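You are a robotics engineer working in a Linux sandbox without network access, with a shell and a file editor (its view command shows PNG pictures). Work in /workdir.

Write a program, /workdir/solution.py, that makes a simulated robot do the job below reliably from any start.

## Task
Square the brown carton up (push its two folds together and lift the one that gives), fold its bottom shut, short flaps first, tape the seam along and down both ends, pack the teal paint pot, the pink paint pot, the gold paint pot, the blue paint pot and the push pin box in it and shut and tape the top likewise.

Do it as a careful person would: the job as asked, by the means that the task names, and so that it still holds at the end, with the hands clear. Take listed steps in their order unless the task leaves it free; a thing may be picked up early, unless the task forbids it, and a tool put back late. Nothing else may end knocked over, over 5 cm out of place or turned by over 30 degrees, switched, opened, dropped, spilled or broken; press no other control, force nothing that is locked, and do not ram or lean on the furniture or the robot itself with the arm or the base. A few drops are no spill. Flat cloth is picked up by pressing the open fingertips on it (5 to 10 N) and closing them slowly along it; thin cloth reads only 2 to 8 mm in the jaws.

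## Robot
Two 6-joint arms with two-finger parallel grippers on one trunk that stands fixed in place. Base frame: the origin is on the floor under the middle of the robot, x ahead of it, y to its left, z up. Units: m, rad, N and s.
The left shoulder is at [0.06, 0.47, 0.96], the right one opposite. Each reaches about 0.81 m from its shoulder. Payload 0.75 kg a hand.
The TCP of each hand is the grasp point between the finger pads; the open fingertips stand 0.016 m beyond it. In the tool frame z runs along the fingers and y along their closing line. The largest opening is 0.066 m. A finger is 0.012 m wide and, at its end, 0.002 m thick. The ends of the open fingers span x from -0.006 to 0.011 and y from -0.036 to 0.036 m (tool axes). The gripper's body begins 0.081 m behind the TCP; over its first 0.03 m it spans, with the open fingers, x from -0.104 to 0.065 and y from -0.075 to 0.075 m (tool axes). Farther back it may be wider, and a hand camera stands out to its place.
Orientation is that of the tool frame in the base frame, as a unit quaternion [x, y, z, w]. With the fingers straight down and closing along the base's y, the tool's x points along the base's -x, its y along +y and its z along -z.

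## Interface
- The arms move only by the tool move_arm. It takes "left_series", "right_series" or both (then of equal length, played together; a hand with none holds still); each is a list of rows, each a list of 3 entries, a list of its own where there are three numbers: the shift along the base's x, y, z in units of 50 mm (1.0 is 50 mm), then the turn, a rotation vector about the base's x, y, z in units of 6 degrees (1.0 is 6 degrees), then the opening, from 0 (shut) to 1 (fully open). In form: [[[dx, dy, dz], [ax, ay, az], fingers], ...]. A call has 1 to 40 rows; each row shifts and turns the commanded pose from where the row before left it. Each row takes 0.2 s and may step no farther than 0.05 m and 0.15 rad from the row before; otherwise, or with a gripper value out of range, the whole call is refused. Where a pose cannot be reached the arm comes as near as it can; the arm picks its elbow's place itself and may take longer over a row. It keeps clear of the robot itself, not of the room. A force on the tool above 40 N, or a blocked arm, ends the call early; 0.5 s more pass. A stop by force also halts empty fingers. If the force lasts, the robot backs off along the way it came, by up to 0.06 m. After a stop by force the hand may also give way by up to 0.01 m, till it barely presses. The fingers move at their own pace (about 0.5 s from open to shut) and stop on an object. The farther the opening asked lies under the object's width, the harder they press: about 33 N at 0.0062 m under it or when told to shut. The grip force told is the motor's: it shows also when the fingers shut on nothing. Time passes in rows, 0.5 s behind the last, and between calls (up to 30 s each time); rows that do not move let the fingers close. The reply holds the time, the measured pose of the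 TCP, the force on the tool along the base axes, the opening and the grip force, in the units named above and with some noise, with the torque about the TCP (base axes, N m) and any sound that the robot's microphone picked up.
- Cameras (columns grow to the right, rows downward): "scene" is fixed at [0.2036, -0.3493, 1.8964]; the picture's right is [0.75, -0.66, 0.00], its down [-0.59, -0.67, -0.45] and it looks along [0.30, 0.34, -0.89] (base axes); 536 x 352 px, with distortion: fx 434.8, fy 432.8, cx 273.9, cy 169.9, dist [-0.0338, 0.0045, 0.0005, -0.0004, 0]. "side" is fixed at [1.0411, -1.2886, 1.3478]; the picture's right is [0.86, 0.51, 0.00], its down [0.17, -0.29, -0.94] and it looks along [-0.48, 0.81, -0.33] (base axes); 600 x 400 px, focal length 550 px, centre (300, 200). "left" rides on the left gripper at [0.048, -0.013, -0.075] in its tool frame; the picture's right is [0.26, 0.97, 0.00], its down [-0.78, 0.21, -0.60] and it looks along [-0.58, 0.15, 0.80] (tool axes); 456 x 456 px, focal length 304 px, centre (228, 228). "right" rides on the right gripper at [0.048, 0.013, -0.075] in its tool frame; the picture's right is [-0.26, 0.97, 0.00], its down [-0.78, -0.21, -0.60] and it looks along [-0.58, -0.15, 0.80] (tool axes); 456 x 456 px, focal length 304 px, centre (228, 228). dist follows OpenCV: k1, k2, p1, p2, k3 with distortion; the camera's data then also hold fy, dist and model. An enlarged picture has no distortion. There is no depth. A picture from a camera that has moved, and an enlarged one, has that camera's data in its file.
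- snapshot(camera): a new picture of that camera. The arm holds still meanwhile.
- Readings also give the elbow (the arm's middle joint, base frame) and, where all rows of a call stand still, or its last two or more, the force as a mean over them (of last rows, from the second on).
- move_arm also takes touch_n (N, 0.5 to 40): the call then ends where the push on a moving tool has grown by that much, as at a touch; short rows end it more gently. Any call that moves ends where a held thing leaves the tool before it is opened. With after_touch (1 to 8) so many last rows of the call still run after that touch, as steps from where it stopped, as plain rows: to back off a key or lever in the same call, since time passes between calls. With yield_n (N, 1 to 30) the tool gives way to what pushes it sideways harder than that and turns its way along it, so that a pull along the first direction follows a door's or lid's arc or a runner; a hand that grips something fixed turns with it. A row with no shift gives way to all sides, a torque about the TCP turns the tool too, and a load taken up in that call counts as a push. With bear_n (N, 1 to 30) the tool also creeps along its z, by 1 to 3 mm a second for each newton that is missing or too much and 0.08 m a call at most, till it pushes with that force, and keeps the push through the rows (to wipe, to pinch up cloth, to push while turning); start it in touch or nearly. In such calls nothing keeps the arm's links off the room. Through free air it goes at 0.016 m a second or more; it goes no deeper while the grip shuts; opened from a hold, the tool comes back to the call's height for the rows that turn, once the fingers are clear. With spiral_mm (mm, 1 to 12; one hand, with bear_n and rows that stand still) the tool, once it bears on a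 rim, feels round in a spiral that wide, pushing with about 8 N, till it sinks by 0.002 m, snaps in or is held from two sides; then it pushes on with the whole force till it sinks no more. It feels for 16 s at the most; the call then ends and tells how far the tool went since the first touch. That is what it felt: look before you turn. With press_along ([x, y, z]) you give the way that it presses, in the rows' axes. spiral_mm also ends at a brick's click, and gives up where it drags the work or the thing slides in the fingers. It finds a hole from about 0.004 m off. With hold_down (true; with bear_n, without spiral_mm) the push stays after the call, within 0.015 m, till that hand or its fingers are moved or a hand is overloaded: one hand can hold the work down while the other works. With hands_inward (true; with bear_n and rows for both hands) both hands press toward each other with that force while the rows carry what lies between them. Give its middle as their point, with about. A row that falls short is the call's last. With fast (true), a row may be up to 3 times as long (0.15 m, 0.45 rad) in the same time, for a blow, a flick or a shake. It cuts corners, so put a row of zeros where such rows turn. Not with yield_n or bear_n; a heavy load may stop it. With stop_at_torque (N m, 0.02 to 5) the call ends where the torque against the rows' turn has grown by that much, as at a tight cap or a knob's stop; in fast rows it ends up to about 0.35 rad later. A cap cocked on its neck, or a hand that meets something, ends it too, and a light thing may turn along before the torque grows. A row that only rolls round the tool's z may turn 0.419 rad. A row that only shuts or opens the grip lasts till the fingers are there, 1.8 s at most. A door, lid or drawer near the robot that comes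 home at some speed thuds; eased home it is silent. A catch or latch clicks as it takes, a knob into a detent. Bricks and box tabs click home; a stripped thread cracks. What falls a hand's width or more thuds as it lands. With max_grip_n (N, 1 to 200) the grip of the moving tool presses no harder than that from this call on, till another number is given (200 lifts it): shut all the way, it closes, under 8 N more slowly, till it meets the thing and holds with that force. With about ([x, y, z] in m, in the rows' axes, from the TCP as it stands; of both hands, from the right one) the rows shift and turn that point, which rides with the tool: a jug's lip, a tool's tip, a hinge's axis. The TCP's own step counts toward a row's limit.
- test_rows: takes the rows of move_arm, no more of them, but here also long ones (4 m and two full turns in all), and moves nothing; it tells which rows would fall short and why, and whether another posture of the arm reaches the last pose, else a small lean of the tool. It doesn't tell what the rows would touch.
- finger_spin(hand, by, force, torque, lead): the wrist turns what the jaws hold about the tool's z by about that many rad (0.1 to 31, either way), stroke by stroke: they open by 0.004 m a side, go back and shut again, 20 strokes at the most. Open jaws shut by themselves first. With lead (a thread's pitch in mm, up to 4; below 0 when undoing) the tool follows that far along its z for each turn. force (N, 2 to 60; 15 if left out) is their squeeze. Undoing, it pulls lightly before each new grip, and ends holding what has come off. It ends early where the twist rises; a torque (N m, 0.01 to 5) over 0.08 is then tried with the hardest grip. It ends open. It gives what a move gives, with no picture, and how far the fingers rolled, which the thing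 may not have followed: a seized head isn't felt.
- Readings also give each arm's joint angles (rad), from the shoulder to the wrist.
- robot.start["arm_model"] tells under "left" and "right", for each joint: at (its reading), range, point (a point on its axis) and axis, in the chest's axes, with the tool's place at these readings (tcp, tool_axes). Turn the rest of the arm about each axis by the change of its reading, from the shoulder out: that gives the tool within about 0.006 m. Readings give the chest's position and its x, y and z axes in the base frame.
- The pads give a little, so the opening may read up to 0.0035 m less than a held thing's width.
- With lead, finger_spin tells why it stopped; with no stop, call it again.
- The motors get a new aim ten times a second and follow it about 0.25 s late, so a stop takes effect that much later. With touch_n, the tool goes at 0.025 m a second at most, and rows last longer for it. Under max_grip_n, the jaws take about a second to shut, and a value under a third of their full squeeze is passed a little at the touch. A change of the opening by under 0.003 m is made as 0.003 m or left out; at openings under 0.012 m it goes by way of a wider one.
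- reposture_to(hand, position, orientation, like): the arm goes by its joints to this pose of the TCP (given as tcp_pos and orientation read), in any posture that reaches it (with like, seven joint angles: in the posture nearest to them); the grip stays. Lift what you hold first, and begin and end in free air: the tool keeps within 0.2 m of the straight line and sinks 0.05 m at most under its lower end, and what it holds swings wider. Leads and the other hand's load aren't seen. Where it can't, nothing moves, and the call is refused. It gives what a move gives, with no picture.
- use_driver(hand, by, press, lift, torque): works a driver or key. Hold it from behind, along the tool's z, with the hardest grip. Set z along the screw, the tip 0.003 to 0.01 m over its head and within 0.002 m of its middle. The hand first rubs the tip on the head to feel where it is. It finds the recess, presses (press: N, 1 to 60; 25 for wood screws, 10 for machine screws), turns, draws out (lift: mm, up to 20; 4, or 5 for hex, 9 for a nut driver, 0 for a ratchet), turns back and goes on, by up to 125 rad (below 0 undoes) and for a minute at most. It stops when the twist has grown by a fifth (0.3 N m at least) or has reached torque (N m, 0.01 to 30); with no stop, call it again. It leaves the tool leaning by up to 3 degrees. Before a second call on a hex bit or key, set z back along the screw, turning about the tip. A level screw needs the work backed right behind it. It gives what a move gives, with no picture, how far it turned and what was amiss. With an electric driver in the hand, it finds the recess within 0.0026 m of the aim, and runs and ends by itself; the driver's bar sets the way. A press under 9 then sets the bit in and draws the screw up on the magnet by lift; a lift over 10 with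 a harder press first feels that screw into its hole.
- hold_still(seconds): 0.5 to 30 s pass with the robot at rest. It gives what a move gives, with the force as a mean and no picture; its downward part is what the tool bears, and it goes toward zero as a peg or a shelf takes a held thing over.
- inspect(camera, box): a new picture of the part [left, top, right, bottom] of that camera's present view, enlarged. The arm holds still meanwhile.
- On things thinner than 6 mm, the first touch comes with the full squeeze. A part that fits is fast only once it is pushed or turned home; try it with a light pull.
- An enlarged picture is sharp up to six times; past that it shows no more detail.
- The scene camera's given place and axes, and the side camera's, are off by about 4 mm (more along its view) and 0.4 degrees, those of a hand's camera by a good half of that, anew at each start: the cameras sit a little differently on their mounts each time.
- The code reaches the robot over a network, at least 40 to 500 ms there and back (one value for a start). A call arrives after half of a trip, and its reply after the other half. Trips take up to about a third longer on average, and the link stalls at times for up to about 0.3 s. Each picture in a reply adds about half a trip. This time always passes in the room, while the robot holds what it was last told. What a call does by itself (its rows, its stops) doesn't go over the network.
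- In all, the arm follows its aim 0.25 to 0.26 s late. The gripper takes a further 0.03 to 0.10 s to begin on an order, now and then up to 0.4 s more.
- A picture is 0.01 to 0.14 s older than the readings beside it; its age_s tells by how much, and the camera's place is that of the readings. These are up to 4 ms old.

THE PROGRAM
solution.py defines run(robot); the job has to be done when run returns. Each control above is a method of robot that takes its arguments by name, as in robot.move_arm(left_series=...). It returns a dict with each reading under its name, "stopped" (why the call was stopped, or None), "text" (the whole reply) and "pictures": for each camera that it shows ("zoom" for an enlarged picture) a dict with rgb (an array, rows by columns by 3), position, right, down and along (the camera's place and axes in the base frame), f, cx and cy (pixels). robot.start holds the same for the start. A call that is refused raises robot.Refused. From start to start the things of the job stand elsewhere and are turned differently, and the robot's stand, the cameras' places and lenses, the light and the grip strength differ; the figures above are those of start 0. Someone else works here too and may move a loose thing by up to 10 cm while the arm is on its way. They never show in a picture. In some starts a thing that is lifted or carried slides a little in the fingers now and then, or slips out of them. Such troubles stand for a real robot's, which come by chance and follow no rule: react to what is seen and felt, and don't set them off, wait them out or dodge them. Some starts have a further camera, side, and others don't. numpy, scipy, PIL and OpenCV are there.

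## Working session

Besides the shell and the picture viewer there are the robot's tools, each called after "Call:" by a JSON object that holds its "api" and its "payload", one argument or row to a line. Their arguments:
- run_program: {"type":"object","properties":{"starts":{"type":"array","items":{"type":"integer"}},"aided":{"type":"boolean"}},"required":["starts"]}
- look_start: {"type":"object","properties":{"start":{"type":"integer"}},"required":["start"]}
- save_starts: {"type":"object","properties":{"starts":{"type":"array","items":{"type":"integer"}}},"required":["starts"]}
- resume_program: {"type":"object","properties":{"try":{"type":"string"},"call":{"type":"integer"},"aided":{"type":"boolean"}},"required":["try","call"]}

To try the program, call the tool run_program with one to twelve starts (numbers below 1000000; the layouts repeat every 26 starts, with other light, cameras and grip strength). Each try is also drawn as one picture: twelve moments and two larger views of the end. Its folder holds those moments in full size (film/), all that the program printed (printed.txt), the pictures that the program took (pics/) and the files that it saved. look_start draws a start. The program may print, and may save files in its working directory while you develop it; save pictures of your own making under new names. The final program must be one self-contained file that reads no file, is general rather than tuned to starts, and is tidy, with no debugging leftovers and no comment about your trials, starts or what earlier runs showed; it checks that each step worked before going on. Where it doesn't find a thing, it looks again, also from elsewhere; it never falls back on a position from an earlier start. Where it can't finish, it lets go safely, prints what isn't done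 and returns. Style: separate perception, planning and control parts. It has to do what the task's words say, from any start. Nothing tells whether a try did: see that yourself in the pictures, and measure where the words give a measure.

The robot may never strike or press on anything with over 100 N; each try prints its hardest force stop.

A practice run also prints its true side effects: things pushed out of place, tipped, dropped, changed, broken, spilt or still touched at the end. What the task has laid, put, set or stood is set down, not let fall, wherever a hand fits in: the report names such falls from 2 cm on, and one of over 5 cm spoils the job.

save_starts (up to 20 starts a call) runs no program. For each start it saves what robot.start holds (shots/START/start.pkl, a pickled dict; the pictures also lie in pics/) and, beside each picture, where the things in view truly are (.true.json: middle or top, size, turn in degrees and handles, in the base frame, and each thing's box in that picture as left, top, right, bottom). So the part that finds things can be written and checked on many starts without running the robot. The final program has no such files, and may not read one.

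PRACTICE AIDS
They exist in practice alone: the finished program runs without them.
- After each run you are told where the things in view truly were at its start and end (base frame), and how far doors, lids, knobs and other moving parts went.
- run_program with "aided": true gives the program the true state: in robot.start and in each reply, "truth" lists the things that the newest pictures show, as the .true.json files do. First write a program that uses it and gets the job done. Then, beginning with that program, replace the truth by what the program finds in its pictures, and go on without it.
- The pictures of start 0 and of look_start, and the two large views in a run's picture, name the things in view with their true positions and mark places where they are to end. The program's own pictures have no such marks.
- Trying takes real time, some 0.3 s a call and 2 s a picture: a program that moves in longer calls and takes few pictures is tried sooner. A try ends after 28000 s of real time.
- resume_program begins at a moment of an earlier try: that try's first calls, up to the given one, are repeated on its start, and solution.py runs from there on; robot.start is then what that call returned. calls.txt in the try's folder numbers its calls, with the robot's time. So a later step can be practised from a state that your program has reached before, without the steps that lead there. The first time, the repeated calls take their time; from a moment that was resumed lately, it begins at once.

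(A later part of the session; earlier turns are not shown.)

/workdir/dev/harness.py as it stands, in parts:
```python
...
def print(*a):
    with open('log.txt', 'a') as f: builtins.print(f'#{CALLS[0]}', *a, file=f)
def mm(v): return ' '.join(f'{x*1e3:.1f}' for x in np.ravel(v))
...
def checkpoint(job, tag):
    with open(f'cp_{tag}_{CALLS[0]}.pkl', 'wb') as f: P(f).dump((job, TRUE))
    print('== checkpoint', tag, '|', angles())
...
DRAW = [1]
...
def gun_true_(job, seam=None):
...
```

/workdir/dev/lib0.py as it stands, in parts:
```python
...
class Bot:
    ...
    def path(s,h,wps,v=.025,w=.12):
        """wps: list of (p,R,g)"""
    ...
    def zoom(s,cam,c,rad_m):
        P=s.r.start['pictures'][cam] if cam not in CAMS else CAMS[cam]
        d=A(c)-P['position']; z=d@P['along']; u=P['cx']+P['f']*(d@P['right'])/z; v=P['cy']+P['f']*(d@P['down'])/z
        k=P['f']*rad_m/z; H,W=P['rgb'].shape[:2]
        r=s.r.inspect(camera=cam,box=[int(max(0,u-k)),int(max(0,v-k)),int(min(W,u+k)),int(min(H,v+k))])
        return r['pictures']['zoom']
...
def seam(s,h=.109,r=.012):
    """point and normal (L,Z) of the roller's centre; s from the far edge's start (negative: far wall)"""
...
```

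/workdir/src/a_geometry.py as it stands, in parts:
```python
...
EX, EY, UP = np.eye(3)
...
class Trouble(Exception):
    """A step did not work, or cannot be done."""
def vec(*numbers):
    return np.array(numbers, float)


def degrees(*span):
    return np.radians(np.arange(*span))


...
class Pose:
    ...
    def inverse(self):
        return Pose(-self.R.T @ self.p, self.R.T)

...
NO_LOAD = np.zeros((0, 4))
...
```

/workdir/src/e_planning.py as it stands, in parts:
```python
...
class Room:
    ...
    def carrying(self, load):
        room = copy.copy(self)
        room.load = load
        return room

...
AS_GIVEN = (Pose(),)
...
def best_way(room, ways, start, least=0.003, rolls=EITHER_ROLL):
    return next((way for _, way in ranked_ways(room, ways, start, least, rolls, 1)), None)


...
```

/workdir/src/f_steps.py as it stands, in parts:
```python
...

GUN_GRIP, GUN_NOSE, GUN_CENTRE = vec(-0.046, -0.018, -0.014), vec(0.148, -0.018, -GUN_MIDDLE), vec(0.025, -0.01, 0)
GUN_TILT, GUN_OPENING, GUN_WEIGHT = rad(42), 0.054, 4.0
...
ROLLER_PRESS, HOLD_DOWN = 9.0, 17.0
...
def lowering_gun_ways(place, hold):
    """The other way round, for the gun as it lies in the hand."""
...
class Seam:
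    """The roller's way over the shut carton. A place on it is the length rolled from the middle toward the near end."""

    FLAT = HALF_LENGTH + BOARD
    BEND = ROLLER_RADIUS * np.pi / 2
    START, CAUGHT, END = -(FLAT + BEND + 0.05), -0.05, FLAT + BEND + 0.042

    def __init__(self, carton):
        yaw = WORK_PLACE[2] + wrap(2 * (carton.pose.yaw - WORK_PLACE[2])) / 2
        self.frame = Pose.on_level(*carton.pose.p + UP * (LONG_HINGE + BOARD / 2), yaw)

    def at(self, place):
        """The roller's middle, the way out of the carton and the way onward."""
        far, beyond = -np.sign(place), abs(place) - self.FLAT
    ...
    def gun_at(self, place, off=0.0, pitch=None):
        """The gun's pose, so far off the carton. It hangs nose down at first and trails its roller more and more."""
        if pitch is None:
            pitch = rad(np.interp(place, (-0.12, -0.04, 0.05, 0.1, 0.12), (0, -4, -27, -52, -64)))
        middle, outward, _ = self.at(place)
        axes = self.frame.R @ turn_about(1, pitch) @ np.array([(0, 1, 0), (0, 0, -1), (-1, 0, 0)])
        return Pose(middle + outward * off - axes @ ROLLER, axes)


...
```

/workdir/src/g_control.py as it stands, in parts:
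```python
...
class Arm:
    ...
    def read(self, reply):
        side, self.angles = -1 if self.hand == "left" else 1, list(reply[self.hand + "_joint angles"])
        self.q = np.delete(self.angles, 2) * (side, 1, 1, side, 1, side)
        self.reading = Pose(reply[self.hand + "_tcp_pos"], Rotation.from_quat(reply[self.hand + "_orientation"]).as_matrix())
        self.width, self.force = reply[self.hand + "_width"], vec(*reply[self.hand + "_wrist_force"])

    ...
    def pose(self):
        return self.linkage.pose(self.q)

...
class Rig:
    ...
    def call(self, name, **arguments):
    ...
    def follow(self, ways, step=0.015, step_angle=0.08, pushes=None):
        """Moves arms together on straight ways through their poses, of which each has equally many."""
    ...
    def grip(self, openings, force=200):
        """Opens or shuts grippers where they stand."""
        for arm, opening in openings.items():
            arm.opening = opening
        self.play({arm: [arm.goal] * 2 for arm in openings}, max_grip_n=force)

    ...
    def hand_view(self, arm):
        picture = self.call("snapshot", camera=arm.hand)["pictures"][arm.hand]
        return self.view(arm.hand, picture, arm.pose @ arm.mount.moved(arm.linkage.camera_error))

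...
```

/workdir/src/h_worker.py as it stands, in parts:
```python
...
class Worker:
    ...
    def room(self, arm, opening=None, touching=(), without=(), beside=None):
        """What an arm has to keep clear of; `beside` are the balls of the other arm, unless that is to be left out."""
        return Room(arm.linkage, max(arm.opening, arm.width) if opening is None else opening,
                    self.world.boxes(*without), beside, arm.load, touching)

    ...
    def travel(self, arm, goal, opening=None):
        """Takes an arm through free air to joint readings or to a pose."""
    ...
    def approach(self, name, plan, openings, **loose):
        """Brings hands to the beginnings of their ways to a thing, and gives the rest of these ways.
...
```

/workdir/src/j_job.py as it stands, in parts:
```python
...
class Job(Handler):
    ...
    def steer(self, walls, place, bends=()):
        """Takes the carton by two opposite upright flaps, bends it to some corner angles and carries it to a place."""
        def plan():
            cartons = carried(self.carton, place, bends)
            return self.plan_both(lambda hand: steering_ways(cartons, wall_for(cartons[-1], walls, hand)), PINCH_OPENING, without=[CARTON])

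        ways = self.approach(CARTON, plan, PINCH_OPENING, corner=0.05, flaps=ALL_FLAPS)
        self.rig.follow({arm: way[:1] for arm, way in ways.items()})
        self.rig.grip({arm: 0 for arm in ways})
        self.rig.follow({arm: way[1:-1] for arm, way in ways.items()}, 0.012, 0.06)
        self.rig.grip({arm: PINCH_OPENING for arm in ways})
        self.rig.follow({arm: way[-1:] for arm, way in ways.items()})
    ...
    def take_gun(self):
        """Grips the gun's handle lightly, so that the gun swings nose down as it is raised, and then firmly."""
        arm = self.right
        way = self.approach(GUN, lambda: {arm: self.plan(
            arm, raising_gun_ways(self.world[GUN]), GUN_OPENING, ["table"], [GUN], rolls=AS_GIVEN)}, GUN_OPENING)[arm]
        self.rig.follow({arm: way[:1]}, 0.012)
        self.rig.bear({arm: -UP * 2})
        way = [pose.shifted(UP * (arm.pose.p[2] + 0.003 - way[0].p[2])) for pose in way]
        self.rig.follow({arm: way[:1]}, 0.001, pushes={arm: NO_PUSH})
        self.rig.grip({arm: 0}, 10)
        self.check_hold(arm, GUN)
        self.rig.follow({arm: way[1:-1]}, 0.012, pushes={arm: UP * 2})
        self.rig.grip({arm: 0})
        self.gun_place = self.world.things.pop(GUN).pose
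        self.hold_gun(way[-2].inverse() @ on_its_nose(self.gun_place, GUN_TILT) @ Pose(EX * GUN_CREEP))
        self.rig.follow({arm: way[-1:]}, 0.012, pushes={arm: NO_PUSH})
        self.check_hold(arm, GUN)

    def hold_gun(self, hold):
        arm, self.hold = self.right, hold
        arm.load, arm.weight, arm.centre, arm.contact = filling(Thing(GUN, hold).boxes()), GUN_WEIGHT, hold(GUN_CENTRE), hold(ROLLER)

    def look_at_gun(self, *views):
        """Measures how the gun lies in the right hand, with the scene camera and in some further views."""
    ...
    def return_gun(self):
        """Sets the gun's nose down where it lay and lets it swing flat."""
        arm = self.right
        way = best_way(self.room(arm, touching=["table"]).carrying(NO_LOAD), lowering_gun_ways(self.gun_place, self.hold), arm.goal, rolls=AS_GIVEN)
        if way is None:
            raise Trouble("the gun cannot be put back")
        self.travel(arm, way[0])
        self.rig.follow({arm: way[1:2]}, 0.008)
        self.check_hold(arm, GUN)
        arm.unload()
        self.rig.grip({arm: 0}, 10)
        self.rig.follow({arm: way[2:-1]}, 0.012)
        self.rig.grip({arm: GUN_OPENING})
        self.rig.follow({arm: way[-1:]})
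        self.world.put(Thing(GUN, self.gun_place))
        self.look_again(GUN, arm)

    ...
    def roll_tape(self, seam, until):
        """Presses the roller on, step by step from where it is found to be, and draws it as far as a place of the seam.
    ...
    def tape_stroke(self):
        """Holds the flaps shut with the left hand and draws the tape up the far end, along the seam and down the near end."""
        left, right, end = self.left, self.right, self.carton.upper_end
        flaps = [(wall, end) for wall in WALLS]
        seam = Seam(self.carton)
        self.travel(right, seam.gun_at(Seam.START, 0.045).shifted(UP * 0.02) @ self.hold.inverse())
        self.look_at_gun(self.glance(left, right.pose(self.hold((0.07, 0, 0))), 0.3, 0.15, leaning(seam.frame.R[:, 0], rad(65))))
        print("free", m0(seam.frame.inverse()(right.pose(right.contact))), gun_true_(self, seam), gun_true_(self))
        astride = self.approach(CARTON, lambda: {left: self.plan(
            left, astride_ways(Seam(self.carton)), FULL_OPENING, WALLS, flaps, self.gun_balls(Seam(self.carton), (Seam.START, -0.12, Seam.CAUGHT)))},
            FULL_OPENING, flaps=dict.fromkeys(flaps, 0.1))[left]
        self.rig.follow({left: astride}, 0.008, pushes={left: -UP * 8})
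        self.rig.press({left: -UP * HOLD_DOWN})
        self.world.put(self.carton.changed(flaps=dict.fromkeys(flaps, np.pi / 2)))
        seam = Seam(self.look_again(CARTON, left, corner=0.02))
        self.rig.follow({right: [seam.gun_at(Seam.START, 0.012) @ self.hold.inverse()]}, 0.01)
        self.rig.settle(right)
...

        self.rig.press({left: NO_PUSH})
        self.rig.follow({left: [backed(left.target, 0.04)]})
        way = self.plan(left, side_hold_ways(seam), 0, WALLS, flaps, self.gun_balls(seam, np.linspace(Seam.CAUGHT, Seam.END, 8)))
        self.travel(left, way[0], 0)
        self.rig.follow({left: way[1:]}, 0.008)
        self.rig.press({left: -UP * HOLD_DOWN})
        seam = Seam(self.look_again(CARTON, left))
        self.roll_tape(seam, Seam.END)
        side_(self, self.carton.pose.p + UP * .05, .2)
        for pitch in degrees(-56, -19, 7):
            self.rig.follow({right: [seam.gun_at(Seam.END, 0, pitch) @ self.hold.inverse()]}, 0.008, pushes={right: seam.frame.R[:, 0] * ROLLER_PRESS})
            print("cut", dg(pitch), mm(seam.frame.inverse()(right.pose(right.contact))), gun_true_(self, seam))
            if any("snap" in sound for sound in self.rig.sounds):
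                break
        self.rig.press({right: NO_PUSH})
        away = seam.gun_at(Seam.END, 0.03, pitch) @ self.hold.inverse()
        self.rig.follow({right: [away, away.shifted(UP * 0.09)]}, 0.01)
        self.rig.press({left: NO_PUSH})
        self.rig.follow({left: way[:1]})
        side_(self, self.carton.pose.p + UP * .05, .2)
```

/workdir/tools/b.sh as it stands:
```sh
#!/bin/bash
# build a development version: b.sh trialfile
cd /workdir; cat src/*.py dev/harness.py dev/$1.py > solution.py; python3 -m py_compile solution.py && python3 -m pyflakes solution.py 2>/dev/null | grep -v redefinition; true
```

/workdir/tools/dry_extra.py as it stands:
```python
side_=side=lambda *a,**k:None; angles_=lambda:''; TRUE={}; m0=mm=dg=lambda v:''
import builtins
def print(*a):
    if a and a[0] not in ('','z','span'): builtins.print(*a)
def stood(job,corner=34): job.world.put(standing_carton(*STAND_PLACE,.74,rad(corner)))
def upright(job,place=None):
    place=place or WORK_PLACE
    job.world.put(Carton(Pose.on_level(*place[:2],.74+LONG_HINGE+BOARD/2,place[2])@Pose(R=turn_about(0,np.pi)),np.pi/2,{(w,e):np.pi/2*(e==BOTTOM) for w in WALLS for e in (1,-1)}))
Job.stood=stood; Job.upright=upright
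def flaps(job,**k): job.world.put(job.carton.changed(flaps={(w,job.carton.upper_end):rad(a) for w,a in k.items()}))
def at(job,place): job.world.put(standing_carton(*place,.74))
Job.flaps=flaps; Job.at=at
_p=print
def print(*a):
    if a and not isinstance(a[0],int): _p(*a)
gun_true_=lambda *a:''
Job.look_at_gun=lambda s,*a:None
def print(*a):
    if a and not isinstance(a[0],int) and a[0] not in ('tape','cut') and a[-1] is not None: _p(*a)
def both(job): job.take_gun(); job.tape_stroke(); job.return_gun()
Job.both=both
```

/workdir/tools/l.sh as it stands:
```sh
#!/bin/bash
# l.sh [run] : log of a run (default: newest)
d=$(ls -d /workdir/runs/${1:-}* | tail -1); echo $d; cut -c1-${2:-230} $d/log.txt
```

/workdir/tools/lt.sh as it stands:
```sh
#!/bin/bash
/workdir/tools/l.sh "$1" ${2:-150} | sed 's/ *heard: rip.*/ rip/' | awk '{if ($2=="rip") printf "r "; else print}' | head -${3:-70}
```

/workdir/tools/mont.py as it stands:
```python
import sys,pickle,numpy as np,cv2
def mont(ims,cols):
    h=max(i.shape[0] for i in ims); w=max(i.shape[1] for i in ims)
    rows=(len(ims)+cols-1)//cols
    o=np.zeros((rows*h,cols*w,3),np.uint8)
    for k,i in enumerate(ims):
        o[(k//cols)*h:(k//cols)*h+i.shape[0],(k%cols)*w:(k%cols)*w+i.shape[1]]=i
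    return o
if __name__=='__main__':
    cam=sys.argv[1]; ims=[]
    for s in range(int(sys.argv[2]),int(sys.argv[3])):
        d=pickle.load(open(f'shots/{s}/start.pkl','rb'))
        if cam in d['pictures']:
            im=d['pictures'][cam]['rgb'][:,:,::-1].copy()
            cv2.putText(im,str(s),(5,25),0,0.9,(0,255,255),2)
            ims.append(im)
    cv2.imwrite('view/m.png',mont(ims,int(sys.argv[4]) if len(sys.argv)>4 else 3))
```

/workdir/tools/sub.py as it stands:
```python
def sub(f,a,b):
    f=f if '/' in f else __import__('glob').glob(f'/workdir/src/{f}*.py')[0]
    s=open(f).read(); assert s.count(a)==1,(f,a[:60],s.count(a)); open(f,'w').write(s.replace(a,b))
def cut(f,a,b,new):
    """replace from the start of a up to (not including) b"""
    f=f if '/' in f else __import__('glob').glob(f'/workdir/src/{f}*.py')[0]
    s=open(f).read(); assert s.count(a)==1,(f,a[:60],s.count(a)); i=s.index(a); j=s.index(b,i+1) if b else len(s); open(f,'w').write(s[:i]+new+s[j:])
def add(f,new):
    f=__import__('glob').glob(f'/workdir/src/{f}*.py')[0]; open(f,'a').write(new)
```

```bash
cd /workdir; tools/lt.sh "" 130
```

```text
/workdir/runs/100_start4
#289    measure share 0.30 of 171 EST tape gun 593.9 -169.6 1028.8 yaw 94.9 TRUE ([0.599, -0.173, 1.027], 34.0, 94, True)
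#289 free 166 -1 -26 | T 172 7 -29 psi -2 C 415 -55 -33 | hold -56.3 -21.7 -18.4 rot 3.8 -45.7 -3.2 EST -54.8 -18.5 -12.7 rot 0.3 
#293    measure share 0.86 of 266 EST corner 87.3 bB=43 fT=1 fB=51 lB=84 rB=90 front 370.4 -114.2 863.8 yaw -32.5 | TRUE bB=46 fB=
#298    measure share 0.88 of 189 EST corner 87.8 bB=90 fT=1 fB=90 lB=90 rB=90 front 371.0 -114.2 863.8 yaw -32.3 | TRUE bB=90 fB=
#300 free 130 1 -49 | T 139 6 -51 psi -1 C 414 -54 -32 | hold -55.6 -21.0 -18.9 rot 5.9 -45.5 -3.9 EST -54.8 -18.5 -12.7 rot 0.3 -
#302 tape -176 101 3 -49 2.0 23 | T 124 8 -54 psi -4 C 414 -54 -32
r #303 tape -157 116 1 -30 1.6 23 | T 126 7 -36 psi -7 C 414 -54 -32
r #304 tape -138 120 1 -10 1.1 23 | T 125 3 -16 psi -7 C 414 -54 -32
#305 tape -127 120 -1 0 0.6 23 | T 123 2 -5 psi -6 C 414 -54 -32
r #306 tape -106 106 5 18 0.0 23 | T 107 7 12 psi -5 C 414 -54 -32
#307 tape -94 94 3 19 0.0 22 | T 90 7 13 psi -5 C 414 -54 -32
r #308 tape -90 90 -1 19 0.3 22 | T 85 5 12 psi -6 C 414 -54 -32
r #309 tape -73 73 -2 11 0.2 22 | T 67 -0 12 psi -6 C 414 -54 -32
r #310 tape -58 58 -3 11 0.3 22 | T 51 -8 12 psi -6 C 414 -54 -32
#311 tape -48 48 -1 13 0.4 22 | T 41 -7 12 psi -7 C 414 -54 -32
#320    measure share 0.78 of 179 EST corner 87.8 bB=90 fT=1 fB=90 lB=90 rB=90 front 371.1 -113.9 863.8 yaw -32.5 | TRUE bB=90 fB=
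#320 tape -46 46 -3 10 2.0 22 | T 39 -8 12 psi -7 C 414 -54 -32
r #321 tape -21 21 0 14 1.3 22 | T 14 -9 12 psi -9 C 414 -54 -32
r #322 tape -1 1 -1 13 1.0 22 | T -9 -9 12 psi -15 C 414 -54 -32
r #323 tape 16 -16 -1 12 0.9 22 | T -21 -10 12 psi -22 C 414 -54 -32
#324 tape 32 -32 -1 12 1.0 22 | T -32 -7 12 psi -28 C 414 -54 -32
r #325 tape 49 -49 -0 12 0.9 22 | T -49 -6 12 psi -32 C 414 -54 -32
r #326 tape 65 -65 -2 11 0.9 22 | T -65 -7 12 psi -40 C 414 -54 -32
r #327 tape 80 -80 -1 12 1.0 22 | T -79 -9 12 psi -48 C 414 -54 -32
r #328 tape 99 -99 -2 11 0.7 22 | T -97 -8 13 psi -56 C 414 -54 -32
#329 tape 128 -113 -7 -1 0.1 22 | T -129 -12 -22 psi -53 C 414 -54 -32
#330 tape 134 -107 -4 -6 0.4 22 | T -120 -8 -29 psi -62 C 414 -54 -32
#331 tape 136 -100 -5 -9 1.2 22 | T -121 -9 -42 psi -58 C 414 -54 -32
#332 tape 141 -100 -5 -14 1.5 22 | T -118 -8 -45 psi -59 C 414 -54 -32
r #333 tape 160 -116 -6 -33 1.1 22 | T -120 -12 -70 psi -57 C 414 -54 -32
#334 tape 171 -119 -5 -44 1.2 22 | T -120 -13 -82 psi -56 C 414 -54 -32
#336 cut -56.0 -112.4 -3.4 -41.9 | T -120 -15 -82 psi -48 C 414 -54 -32
#337 cut -49.0 -110.6 -1.0 -34.0 | T -123 -13 -73 psi -41 C 414 -54 -32
#338 cut -42.0 -112.6 -0.4 -32.7 | T -132 -12 -70 psi -34 C 414 -54 -32
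#339 cut -35.0 -114.1 2.1 -28.3 | T -135 -10 -63 psi -28 C 414 -54 -32
#340 cut -28.0 -114.9 3.7 -26.5 | T -138 -7 -58 psi -21 C 414 -54 -32
#341 cut -21.0 -114.5 5.7 -23.0 | T -142 -4 -51 psi -15 C 414 -54 -32
#344     heard: snap 
#346 == checkpoint taped | TRUE bB=90 bT=1 fB=90 lB=90 lW=89 rB=90
#354    measure share 0.35 of 122 EST tape gun 502.7 -487.1 768.8 yaw 3.0 TRUE ([0.533, -0.493, 0.769], 3.0, 0, True)
#354    measure share 0.92 of 98 EST tape gun 530.0 -488.0 768.8 yaw 2.1 TRUE ([0.533, -0.493, 0.769], 3.0, 0, True)
#354 == checkpoint returned | TRUE bB=90 bT=1 fB=90 lB=90 lW=89 rB=90
#354 end, cpu 2.7 TRUE bB=90 bT=1 fB=90 lB=90 lW=89 rB=90
```

```bash
cd /workdir; ls runs/100_start4/pics/*zoom.png | tail -8 | xargs -n1 basename | tr '\n' ' '; python3 - <<'E'
import cv2,glob,sys
sys.path.insert(0,'tools')
from mont import mont
f=sorted(glob.glob('runs/100_start4/pics/*zoom.png'))[-6:]
f=[x for x in f if cv2.imread(x).shape[1]==600]
film=sorted(glob.glob('runs/100_start4/film/*'))
print([x.split('/')[-1] for x in film])
cv2.imwrite('view/m.png',mont([cv2.imread(x) for x in f],2))
E
```

```text
344_zoom.png 348_zoom.png 354_zoom.png 358_zoom.png 368_zoom.png 377_zoom.png 392_zoom.png 404_zoom.png ['00_673s.png', '01_673s.png', '02_710s.png', '03_710s.png', '04_749s.png', '05_749s.png', '06_789s.png', '07_789s.png', '08_831s.png', '09_831s.png', '10_831s.png', '11_831s.png']
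```

View /workdir/view/m.png

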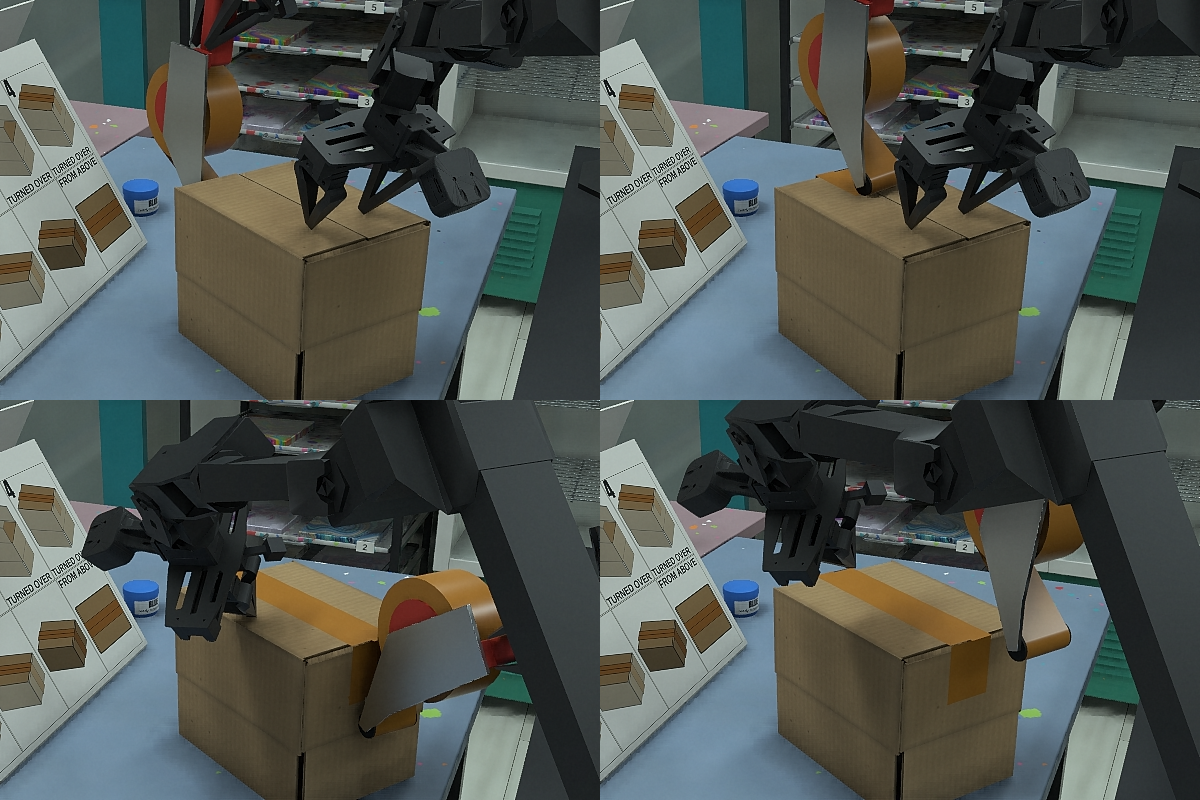

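```bash
cd /workdir; python3 - <<'E'
import cv2,glob,sys
sys.path.insert(0,'tools')
from mont import mont
print(open('runs/097_start4/calls.txt').read().split('\n')[276:286])
E
cat > dev/t7.py <<'E'
RESUME=('097_start4','gun')
def trial(job):
    r=job.rig.robot; arm=job.right
    print([l for l in r.start['text'].split('\n') if 'right_grip' in l or 'right_width' in l])
    job.rig.hand_view(arm)
    for k in range(2):
        job.rig.grip({arm:0}); print(mm(arm.width), job.rig.call('hold_still',seconds=1)['right_grip_force'],gun_true_(job))
    job.rig.hand_view(arm)
E
tools/b.sh t7
```

```text
['277 657.7 s move_arm', '278 660.7 s move_arm', '279 662.5 s move_arm', '280 664.5 s move_arm', '281 668.1 s move_arm', '282 671.9 s move_arm', '283 673.3 s move_arm', '284 675.3 s move_arm', '285 684.6 s move_arm', '286 688.2 s move_arm']
```

Call:
{"api": "resume_program", "payload": {
  "try": "097_start4",
  "call": 284,
  "aided": true
}}

```text
start 4: the program ran to its end; ended at 684 s after 6 calls; force stops 0; side effects: kit gun is still touched; picture: runs/101_start4/film.png
truly, at the start (base frame, m): brown carton middle [0.463, 0.092, 0.742], turned -93.0 degrees; teal paint pot middle [0.59, 0.215, 0.76], turned -79.0 degrees; brown carton inside top [0.421, 0.095, 0.818], turned -93.0 degrees; pink paint pot middle [0.61, 0.322, 0.76], turned -102.0 degrees; gold paint pot middle [0.499, -0.312, 0.76], turned -84.0 degrees; blue paint pot middle [0.743, -0.344, 0.76], turned -105.0 degrees; push pin box middle [0.463, 0.29, 0.757], turned -90.0 degrees; brown carton left bottom flap middle [0.382, 0.127, 0.748], turned to 0.0 degrees (shut 90.0, open 0.0); brown carton back bottom flap middle [0.369, -0.053, 0.751], turned to 0.0 degrees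 (shut 90.0, open 0.0); brown carton front bottom flap middle [0.377, 0.097, 0.742], turned to 0.0 degrees (shut 90.0, open 0.0); brown carton left wall middle [0.464, 0.123, 0.748], turned to 2.0 degrees (shut 90.0, open 0.0); brown carton back wall middle [0.455, -0.057, 0.751], turned to 178.0 degrees (shut 90.0, open 0.0); brown carton left top flap middle [0.547, 0.118, 0.748], turned to 0.0 degrees (shut 90.0, open 0.0); brown carton front top flap middle [0.549, 0.088, 0.742], turned to 0.0 degrees (shut 90.0, open 0.0); brown carton back top flap middle [0.542, -0.062, 0.751], turned to 0.0 degrees (shut 90.0, open 0.0)
truly, at the end (base frame, m): brown carton middle [0.373, -0.119, 0.864], turned -33.0 degrees; teal paint pot middle [0.331, 0.354, 0.76], turned -79.0 degrees; brown carton inside top [0.414, -0.055, 0.906], turned -33.0 degrees; pink paint pot middle [0.61, 0.322, 0.76], turned -102.0 degrees; gold paint pot middle [0.499, -0.312, 0.76], turned -84.0 degrees; blue paint pot middle [0.743, -0.344, 0.76], turned -105.0 degrees; push pin box middle [0.454, 0.403, 0.757], turned -55.0 degrees; red tape gun middle [0.563, -0.473, 0.916], turned 5.0 degrees; brown carton back bottom flap middle [0.444, -0.015, 0.939], turned to 45.9 degrees (shut 90.0, open 0.0); brown carton front bottom flap middle [0.389, -0.094, 0.935], turned to 53.1 degrees (shut 90.0, open 0.0); brown carton left bottom flap middle [0.357, -0.019, 0.909], turned to 88.2 degrees (shut 90.0, open 0.0); brown carton right bottom flap middle [0.474, -0.092, 0.91], turned to 87.9 degrees (shut 90.0, open 0.0); brown carton back wall middle [0.458, 0.008, 0.864], turned to 91.4 degrees (shut 90.0, open 0.0); brown carton left wall middle [0.326, 0.002, 0.864], turned to 88.6 degrees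 (shut 90.0, open 0.0); brown carton right wall middle [0.506, -0.113, 0.864], turned to 88.6 degrees (shut 90.0, open 0.0); brown carton back top flap middle [0.458, 0.008, 0.778], turned to 0.3 degrees (shut 90.0, open 0.0)
truly, parts that move: brown carton left bottom flap turns from 90 (shut) to 0 (open) degrees: 0 at the start, 0 to 88.2 on the way, 88.2 at the end; brown carton back bottom flap turns from 90 (shut) to 0 (open) degrees: 0 at the start, 0 to 45.9 on the way, 45.9 at the end; brown carton front bottom flap turns from 90 (shut) to 0 (open) degrees: 0 at the start, 0 to 53.1 on the way, 53.1 at the end; brown carton left wall turns from 90 (shut) to 0 (open) degrees: 2 at the start, 2 to 88.6 on the way, 88.6 at the end; brown carton back wall turns from 90 (shut) to 0 (open) degrees: 178 at the start, 91.4 to 178 on the way, 91.4 at the end; brown carton left top flap turns from 90 (shut) to 0 (open) degrees: 0 at the start, 0 to 0 on the way, 0 at the end; brown carton front top flap turns from 90 (shut) to 0 (open) degrees: 0 at the start, 0 to 0 on the way, 0 at the end; brown carton back top flap turns from 90 (shut) to 0 (open) degrees: 0 at the start, 0 to 0.3 on the way, 0.3 at the end
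```

```bash
cd /workdir; tools/lt.sh "" 200; python3 - <<'E'
import cv2,glob,numpy as np
f=sorted(glob.glob('runs/101*/pics/*right.png'))[-2:]
cv2.imwrite('view/m.png',np.hstack([cv2.convertScaleAbs(cv2.imread(x),alpha=1.8) for x in f+['runs/093_start4/pics/335_right.png']]))
E
```

```text
/workdir/runs/101_start4
#284 ['right_width: 0.0221', 'right_grip_force: 27.8']
#287 22.1 27.4 | hold -56.3 -12.4 -12.9 rot 6.3 -45.6 -4.1 EST -58.1 -18.0 -10.6 rot 0.0 -42.0 -0.0
#289 22.1 28.1 | hold -56.3 -14.1 -12.9 rot 2.2 -46.1 -2.6 EST -58.1 -18.0 -10.6 rot 0.0 -42.0 -0.0
#290 end, cpu 0.1 TRUE bB=46 fB=53 lB=88 lW=89 rB=88 rW=89
```

View /workdir/view/m.png

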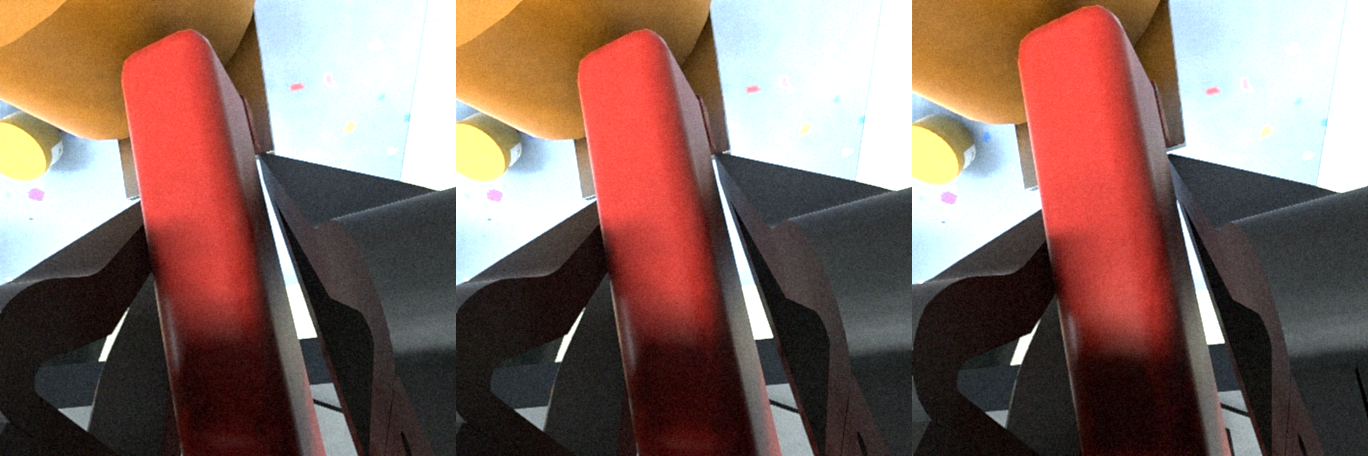

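```bash
cd /workdir; PYTHONPATH=tools python3 - <<'E'
from sub import *
sub('f','vec(-0.046, -0.018, -0.014), vec(0.148','vec(-0.052, -0.018, -0.014), vec(0.148')
sub('j','arm.pose.p[2] + 0.003 - way','arm.pose.p[2] + 0.0015 - way')
sub('f','(-0.12, -0.04, 0.05, 0.1, 0.12), (0, -4, -27, -52, -64)','(-0.12, -0.04, 0.04, 0.095, 0.115), (0, -4, -27, -56, -65)')
sub('f','START, CAUGHT, END = -(FLAT + BEND + 0.05), -0.05, FLAT + BEND + 0.042','START, CAUGHT, OVER, END = -(FLAT + BEND + 0.05), -0.05, FLAT + BEND * 0.6, FLAT + BEND + 0.042')
sub('j','''        self.roll_tape(seam, Seam.END)
''','''        self.roll_tape(seam, Seam.OVER)
        self.hold_gun(hanging)
        self.roll_tape(seam, Seam.END)
''')
sub('j','''        astride = self.approach(''','''        hanging = self.hold
        astride = self.approach(''')
cut('j','        for pitch in degrees(-56','            print("cut"','''        for k, pitch in enumerate(degrees(-57, -19, 7), 1):
            self.rig.follow({right: [seam.gun_at(Seam.END + 0.002 * k, 0, pitch) @ self.hold.inverse()]}, 0.008,
                            pushes={right: seam.frame.R[:, 0] * ROLLER_PRESS - UP * 3})
''')
sub('j','''        self.travel(arm, way[0])
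        self.rig.follow({arm: way[1:2]}, 0.008)''','''        self.travel(arm, way[0])
        print(gun_true_(self))
        self.look_at_gun()
        print(gun_true_(self))
        way = plan()
        self.rig.follow({arm: way[:2]}, 0.008)''')
cut('j','''        way = best_way(self.room(arm, touching=["table"]).carrying(NO_LOAD), lowering''','''        self.travel(arm, way[0])''','''
        def plan():
            way = best_way(self.room(arm, touching=["table"]).carrying(NO_LOAD), lowering_gun_ways(self.gun_place, self.hold), arm.goal, rolls=AS_GIVEN)
            if way is None:
                raise Trouble("the gun cannot be put back")
            return way

        way = plan()
''')
E
OMP_NUM_THREADS=1 python3 tools/dry2.py 4 _make_room '_at(WORK_PLACE)' '_flaps(left=88,right=88,front=52,back=52)' take_gun tape_stroke return_gun _park _upright '_flaps(left=78,right=78,front=52,back=52)' take_gun tape_stroke return_gun 2>&1 | grep -v free | tail
cat > dev/t6.py <<'E'
RESUME=('092_start4','long')
def trial(job):
    DRAW[0]=1
    job.take_gun(); print(gun_true_(job), mm(job.right.width)); checkpoint(job,'gun')
    job.tape_stroke(); checkpoint(job,'taped')
    job.return_gun(); checkpoint(job,'returned')
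E
tools/b.sh t6
```

```text
 4 | take_gun 0s calls 9 mr 0.01 | tape_stro 1s calls 51 mr 0.01 ml 0.30 | return_gu 1s calls 6 mr 0.17 | take_gun 0s calls 9 mr 0.01 | tape_stro 1s calls 51 mr 0.01 ml 0.32 | return_gu 0s calls 6 mr 0.17
```

Call:
{"api": "resume_program", "payload": {
  "try": "092_start4",
  "call": 270,
  "aided": true
}}

```text
start 4: the program ran to its end; ended at 812 s after 78 calls; force stops 0; side effects: none; picture: runs/102_start4/film.png
truly, at the start (base frame, m): brown carton middle [0.463, 0.092, 0.742], turned -93.0 degrees; teal paint pot middle [0.59, 0.215, 0.76], turned -79.0 degrees; brown carton inside top [0.421, 0.095, 0.818], turned -93.0 degrees; pink paint pot middle [0.61, 0.322, 0.76], turned -102.0 degrees; gold paint pot middle [0.499, -0.312, 0.76], turned -84.0 degrees; blue paint pot middle [0.743, -0.344, 0.76], turned -105.0 degrees; push pin box middle [0.463, 0.29, 0.757], turned -90.0 degrees; brown carton left bottom flap middle [0.382, 0.127, 0.748], turned to 0.0 degrees (shut 90.0, open 0.0); brown carton back bottom flap middle [0.369, -0.053, 0.751], turned to 0.0 degrees (shut 90.0, open 0.0); brown carton front bottom flap middle [0.377, 0.097, 0.742], turned to 0.0 degrees (shut 90.0, open 0.0); brown carton left wall middle [0.464, 0.123, 0.748], turned to 2.0 degrees (shut 90.0, open 0.0); brown carton back wall middle [0.455, -0.057, 0.751], turned to 178.0 degrees (shut 90.0, open 0.0); brown carton left top flap middle [0.547, 0.118, 0.748], turned to 0.0 degrees (shut 90.0, open 0.0); brown carton front top flap middle [0.549, 0.088, 0.742], turned to 0.0 degrees (shut 90.0, open 0.0); brown carton back top flap middle [0.542, -0.062, 0.751], turned to 0.0 degrees (shut 90.0,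 open 0.0)
truly, at the end (base frame, m): brown carton middle [0.373, -0.119, 0.864], turned -32.0 degrees; teal paint pot middle [0.331, 0.354, 0.76], turned -79.0 degrees; brown carton inside top [0.414, -0.055, 0.906], turned -32.0 degrees; pink paint pot middle [0.61, 0.322, 0.76], turned -102.0 degrees; gold paint pot middle [0.499, -0.312, 0.76], turned -84.0 degrees; blue paint pot middle [0.743, -0.344, 0.76], turned -105.0 degrees; push pin box middle [0.454, 0.403, 0.757], turned -55.0 degrees; brown carton back bottom flap middle [0.438, -0.024, 0.912], turned to 90.3 degrees (shut 90.0, open 0.0); brown carton back wall middle [0.458, 0.009, 0.864], turned to 91.4 degrees (shut 90.0, open 0.0); brown carton right bottom flap middle [0.474, -0.092, 0.908], turned to 90.0 degrees (shut 90.0, open 0.0); brown carton left bottom flap middle [0.357, -0.019, 0.908], turned to 90.0 degrees (shut 90.0, open 0.0); brown carton front bottom flap middle [0.394, -0.087, 0.912], turned to 90.2 degrees (shut 90.0, open 0.0); red tape gun middle [0.525, -0.477, 0.769], turned 12.0 degrees; brown carton left wall middle [0.326, 0.002, 0.864], turned to 88.6 degrees (shut 90.0, open 0.0); brown carton right wall middle [0.506, -0.113, 0.864], turned to 88.6 degrees (shut 90.0, open 0.0); brown carton back top flap middle [0.458, 0.008, 0.778], turned to 0.6 degrees (shut 90.0, open 0.0)
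truly, parts that move: brown carton left bottom flap turns from 90 (shut) to 0 (open) degrees: 0 at the start, 0 to 90 on the way, 90 at the end; brown carton back bottom flap turns from 90 (shut) to 0 (open) degrees: 0 at the start, 0 to 90.3 on the way, 90.3 at the end; brown carton front bottom flap turns from 90 (shut) to 0 (open) degrees: 0 at the start, 0 to 90.3 on the way, 90.2 at the end; brown carton left wall turns from 90 (shut) to 0 (open) degrees: 2 at the start, 2 to 88.6 on the way, 88.6 at the end; brown carton back wall turns from 90 (shut) to 0 (open) degrees: 178 at the start, 91.4 to 178 on the way, 91.4 at the end; brown carton left top flap turns from 90 (shut) to 0 (open) degrees: 0 at the start, -1.1 to 0 on the way, -1 at the end; brown carton front top flap turns from 90 (shut) to 0 (open) degrees: 0 at the start, 0 to 2 on the way, 2 at the end; brown carton back top flap turns from 90 (shut) to 0 (open) degrees: 0 at the start, 0 to 0.8 on the way, 0.6 at the end
```

```bash
cd /workdir; tools/lt.sh "" 130
```

```text
/workdir/runs/102_start4
#273    measure share 0.92 of 102 EST tape gun 502.1 -473.8 768.8 yaw 3.6 TRUE ([0.505, -0.478, 0.769], 4.0, 0, True)
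#284 | hold -57.2 -10.9 -18.7 rot 9.9 -40.9 -4.0 EST -63.1 -18.0 -11.7 rot -0.0 -42.0 -0.0 19.4
#284 == checkpoint gun | TRUE bB=46 fB=53 lB=88 lW=89 rB=88 rW=89
#289    measure share 0.45 of 177 EST tape gun 592.0 -175.5 1030.7 yaw -110.7 TRUE ([0.595, -0.178, 1.033], 4.0, 90, True)
#289 free 169 -13 -25 | T 168 -13 -22 psi 0 C 415 -55 -33 | hold -55.9 -19.6 -24.8 rot 8.4 -41.7 -3.3 EST -59.2 -18.8 -18.5 rot -0
#292    measure share 0.69 of 306 EST corner 87.3 bB=46 fT=1 fB=51 lB=87 rB=90 front 370.2 -115.1 863.8 yaw -32.1 | TRUE bB=46 fB=
#297    measure share 0.91 of 163 EST corner 87.4 bB=90 fT=1 fB=90 lB=90 rB=90 front 370.9 -113.9 863.8 yaw -32.7 | TRUE bB=90 fB=
#300 free 133 0 -51 | T 135 1 -48 psi -0 C 415 -55 -33 | hold -54.9 -19.0 -24.9 rot 8.4 -42.0 -3.7 EST -59.2 -18.8 -18.5 rot -0.2 
r #302 tape -176 107 1 -49 2.0 20 | T 122 -2 -49 psi -2 C 415 -55 -33
r #303 tape -157 116 0 -29 1.5 20 | T 123 -1 -31 psi -4 C 415 -55 -33
r #304 tape -139 120 -0 -12 1.2 21 | T 125 -2 -11 psi -5 C 414 -54 -32
r #305 tape -126 118 2 1 0.5 20 | T 121 -5 1 psi -4 C 414 -54 -32
#306 tape -84 84 6 13 0.0 19 | T 81 4 14 psi -0 C 414 -54 -32
r #307 tape -69 69 -2 12 0.1 19 | T 66 -6 12 psi -5 C 414 -54 -32
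r #308 tape -53 53 -3 12 0.1 19 | T 48 -6 12 psi -6 C 414 -54 -32
#316    measure share 0.77 of 169 EST corner 87.4 bB=90 fT=1 fB=90 lB=90 rB=90 front 370.4 -113.3 863.8 yaw -32.5 | TRUE bB=90 fB=
#316 tape -52 52 -4 12 2.0 19 | T 46 -6 12 psi -6 C 414 -54 -32
r #317 tape -24 24 -2 12 1.1 19 | T 20 -4 12 psi -7 C 414 -54 -32
r #318 tape -3 3 -2 12 0.7 19 | T -4 -4 12 psi -14 C 414 -54 -32
r #319 tape 14 -14 -1 12 0.7 19 | T -20 -3 11 psi -21 C 414 -54 -32
#320 tape 27 -27 -0 12 0.8 19 | T -29 -2 12 psi -27 C 414 -54 -32
r #321 tape 43 -43 1 12 0.8 19 | T -49 -1 11 psi -32 C 415 -55 -33
r #322 tape 60 -60 0 12 0.8 20 | T -65 -2 12 psi -40 C 415 -55 -33
r #323 tape 75 -75 1 13 0.9 20 | T -78 -3 12 psi -49 C 415 -55 -33
r #324 tape 92 -92 -0 11 0.8 20 | T -93 -4 13 psi -58 C 415 -55 -33
#325 tape 130 -117 -4 -3 0.0 19 | T -130 -7 -17 psi -58 C 415 -55 -33
#325 tape 143 -127 -4 -16 2.0 19 | T -130 -7 -17 psi -58 C 415 -55 -33
r #326 tape 161 -104 -2 -34 1.8 19 | T -120 -9 -45 psi -60 C 415 -55 -33
#327 tape 179 -118 -3 -52 0.9 19 | T -119 -11 -66 psi -59 C 414 -54 -32
#329 cut -57.0 -118.4 -3.8 -52.0 | T -120 -13 -66 psi -51 C 414 -54 -32
#330 cut -50.0 -115.7 -4.4 -51.5 | T -121 -13 -66 psi -44 C 414 -54 -32
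#331 cut -43.0 -116.8 -2.6 -49.6 | T -121 -12 -63 psi -38 C 414 -54 -32
#332 cut -36.0 -120.3 -1.0 -47.5 | T -127 -10 -60 psi -31 C 414 -54 -32
#333 cut -29.0 -124.7 0.5 -44.6 | T -132 -10 -56 psi -25 C 414 -54 -32
#334 cut -22.0 -128.7 2.5 -42.3 | T -139 -9 -52 psi -17 C 414 -54 -32
#336     heard: snap 
#339 == checkpoint taped | TRUE bB=90 fB=90 lB=90 lW=89 rB=90
#341 | hold -58.6 -14.7 -20.9 rot -2.4 -41.3 3.6 EST -48.5 -14.2 -19.2 rot -0.2 -39.3 -0.6
#342    measure share 0.69 of 94 EST tape gun 554.7 -454.0 923.0 yaw 18.4 TRUE ([0.562, -0.458, 0.917], 14.0, 41, True)
#342 | hold -58.6 -14.7 -20.9 rot -2.4 -41.3 3.6 EST -52.1 -15.8 -20.1 rot 0.1 -38.6 -1.0
#348    measure share 0.47 of 101 EST tape gun 503.3 -477.4 768.8 yaw 12.1 TRUE ([0.525, -0.477, 0.769], 12.0, 0, True)
#348    measure share 0.92 of 89 EST tape gun 524.0 -473.0 768.8 yaw 12.4 TRUE ([0.525, -0.477, 0.769], 12.0, 0, True)
#348 == checkpoint returned | TRUE bB=90 fB=90 lB=90 lW=89 rB=90 rW=89
#348 end, cpu 3.2 TRUE bB=90 fB=90 lB=90 lW=89 rB=90 rW=89
```

```bash
cd /workdir; cat > tools/sz.py <<'E'
import cv2,glob,sys
sys.path.insert(0,'/workdir/tools')
from mont import mont
run=sorted(glob.glob(f'/workdir/runs/{sys.argv[1]}*'))[-1]; n=int(sys.argv[2]); sc=float(sys.argv[4]) if len(sys.argv)>4 else 1
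f=[x for x in sorted(glob.glob(run+'/pics/*zoom.png')) if cv2.imread(x).shape[1]==600][-n:]
cv2.imwrite('/workdir/view/m.png',mont([cv2.resize(cv2.convertScaleAbs(cv2.imread(x),alpha=1.3),None,fx=sc,fy=sc,interpolation=cv2.INTER_AREA) for x in f],int(sys.argv[3])))
E
python3 tools/sz.py 102 2 2
```

```text
(no output)
```

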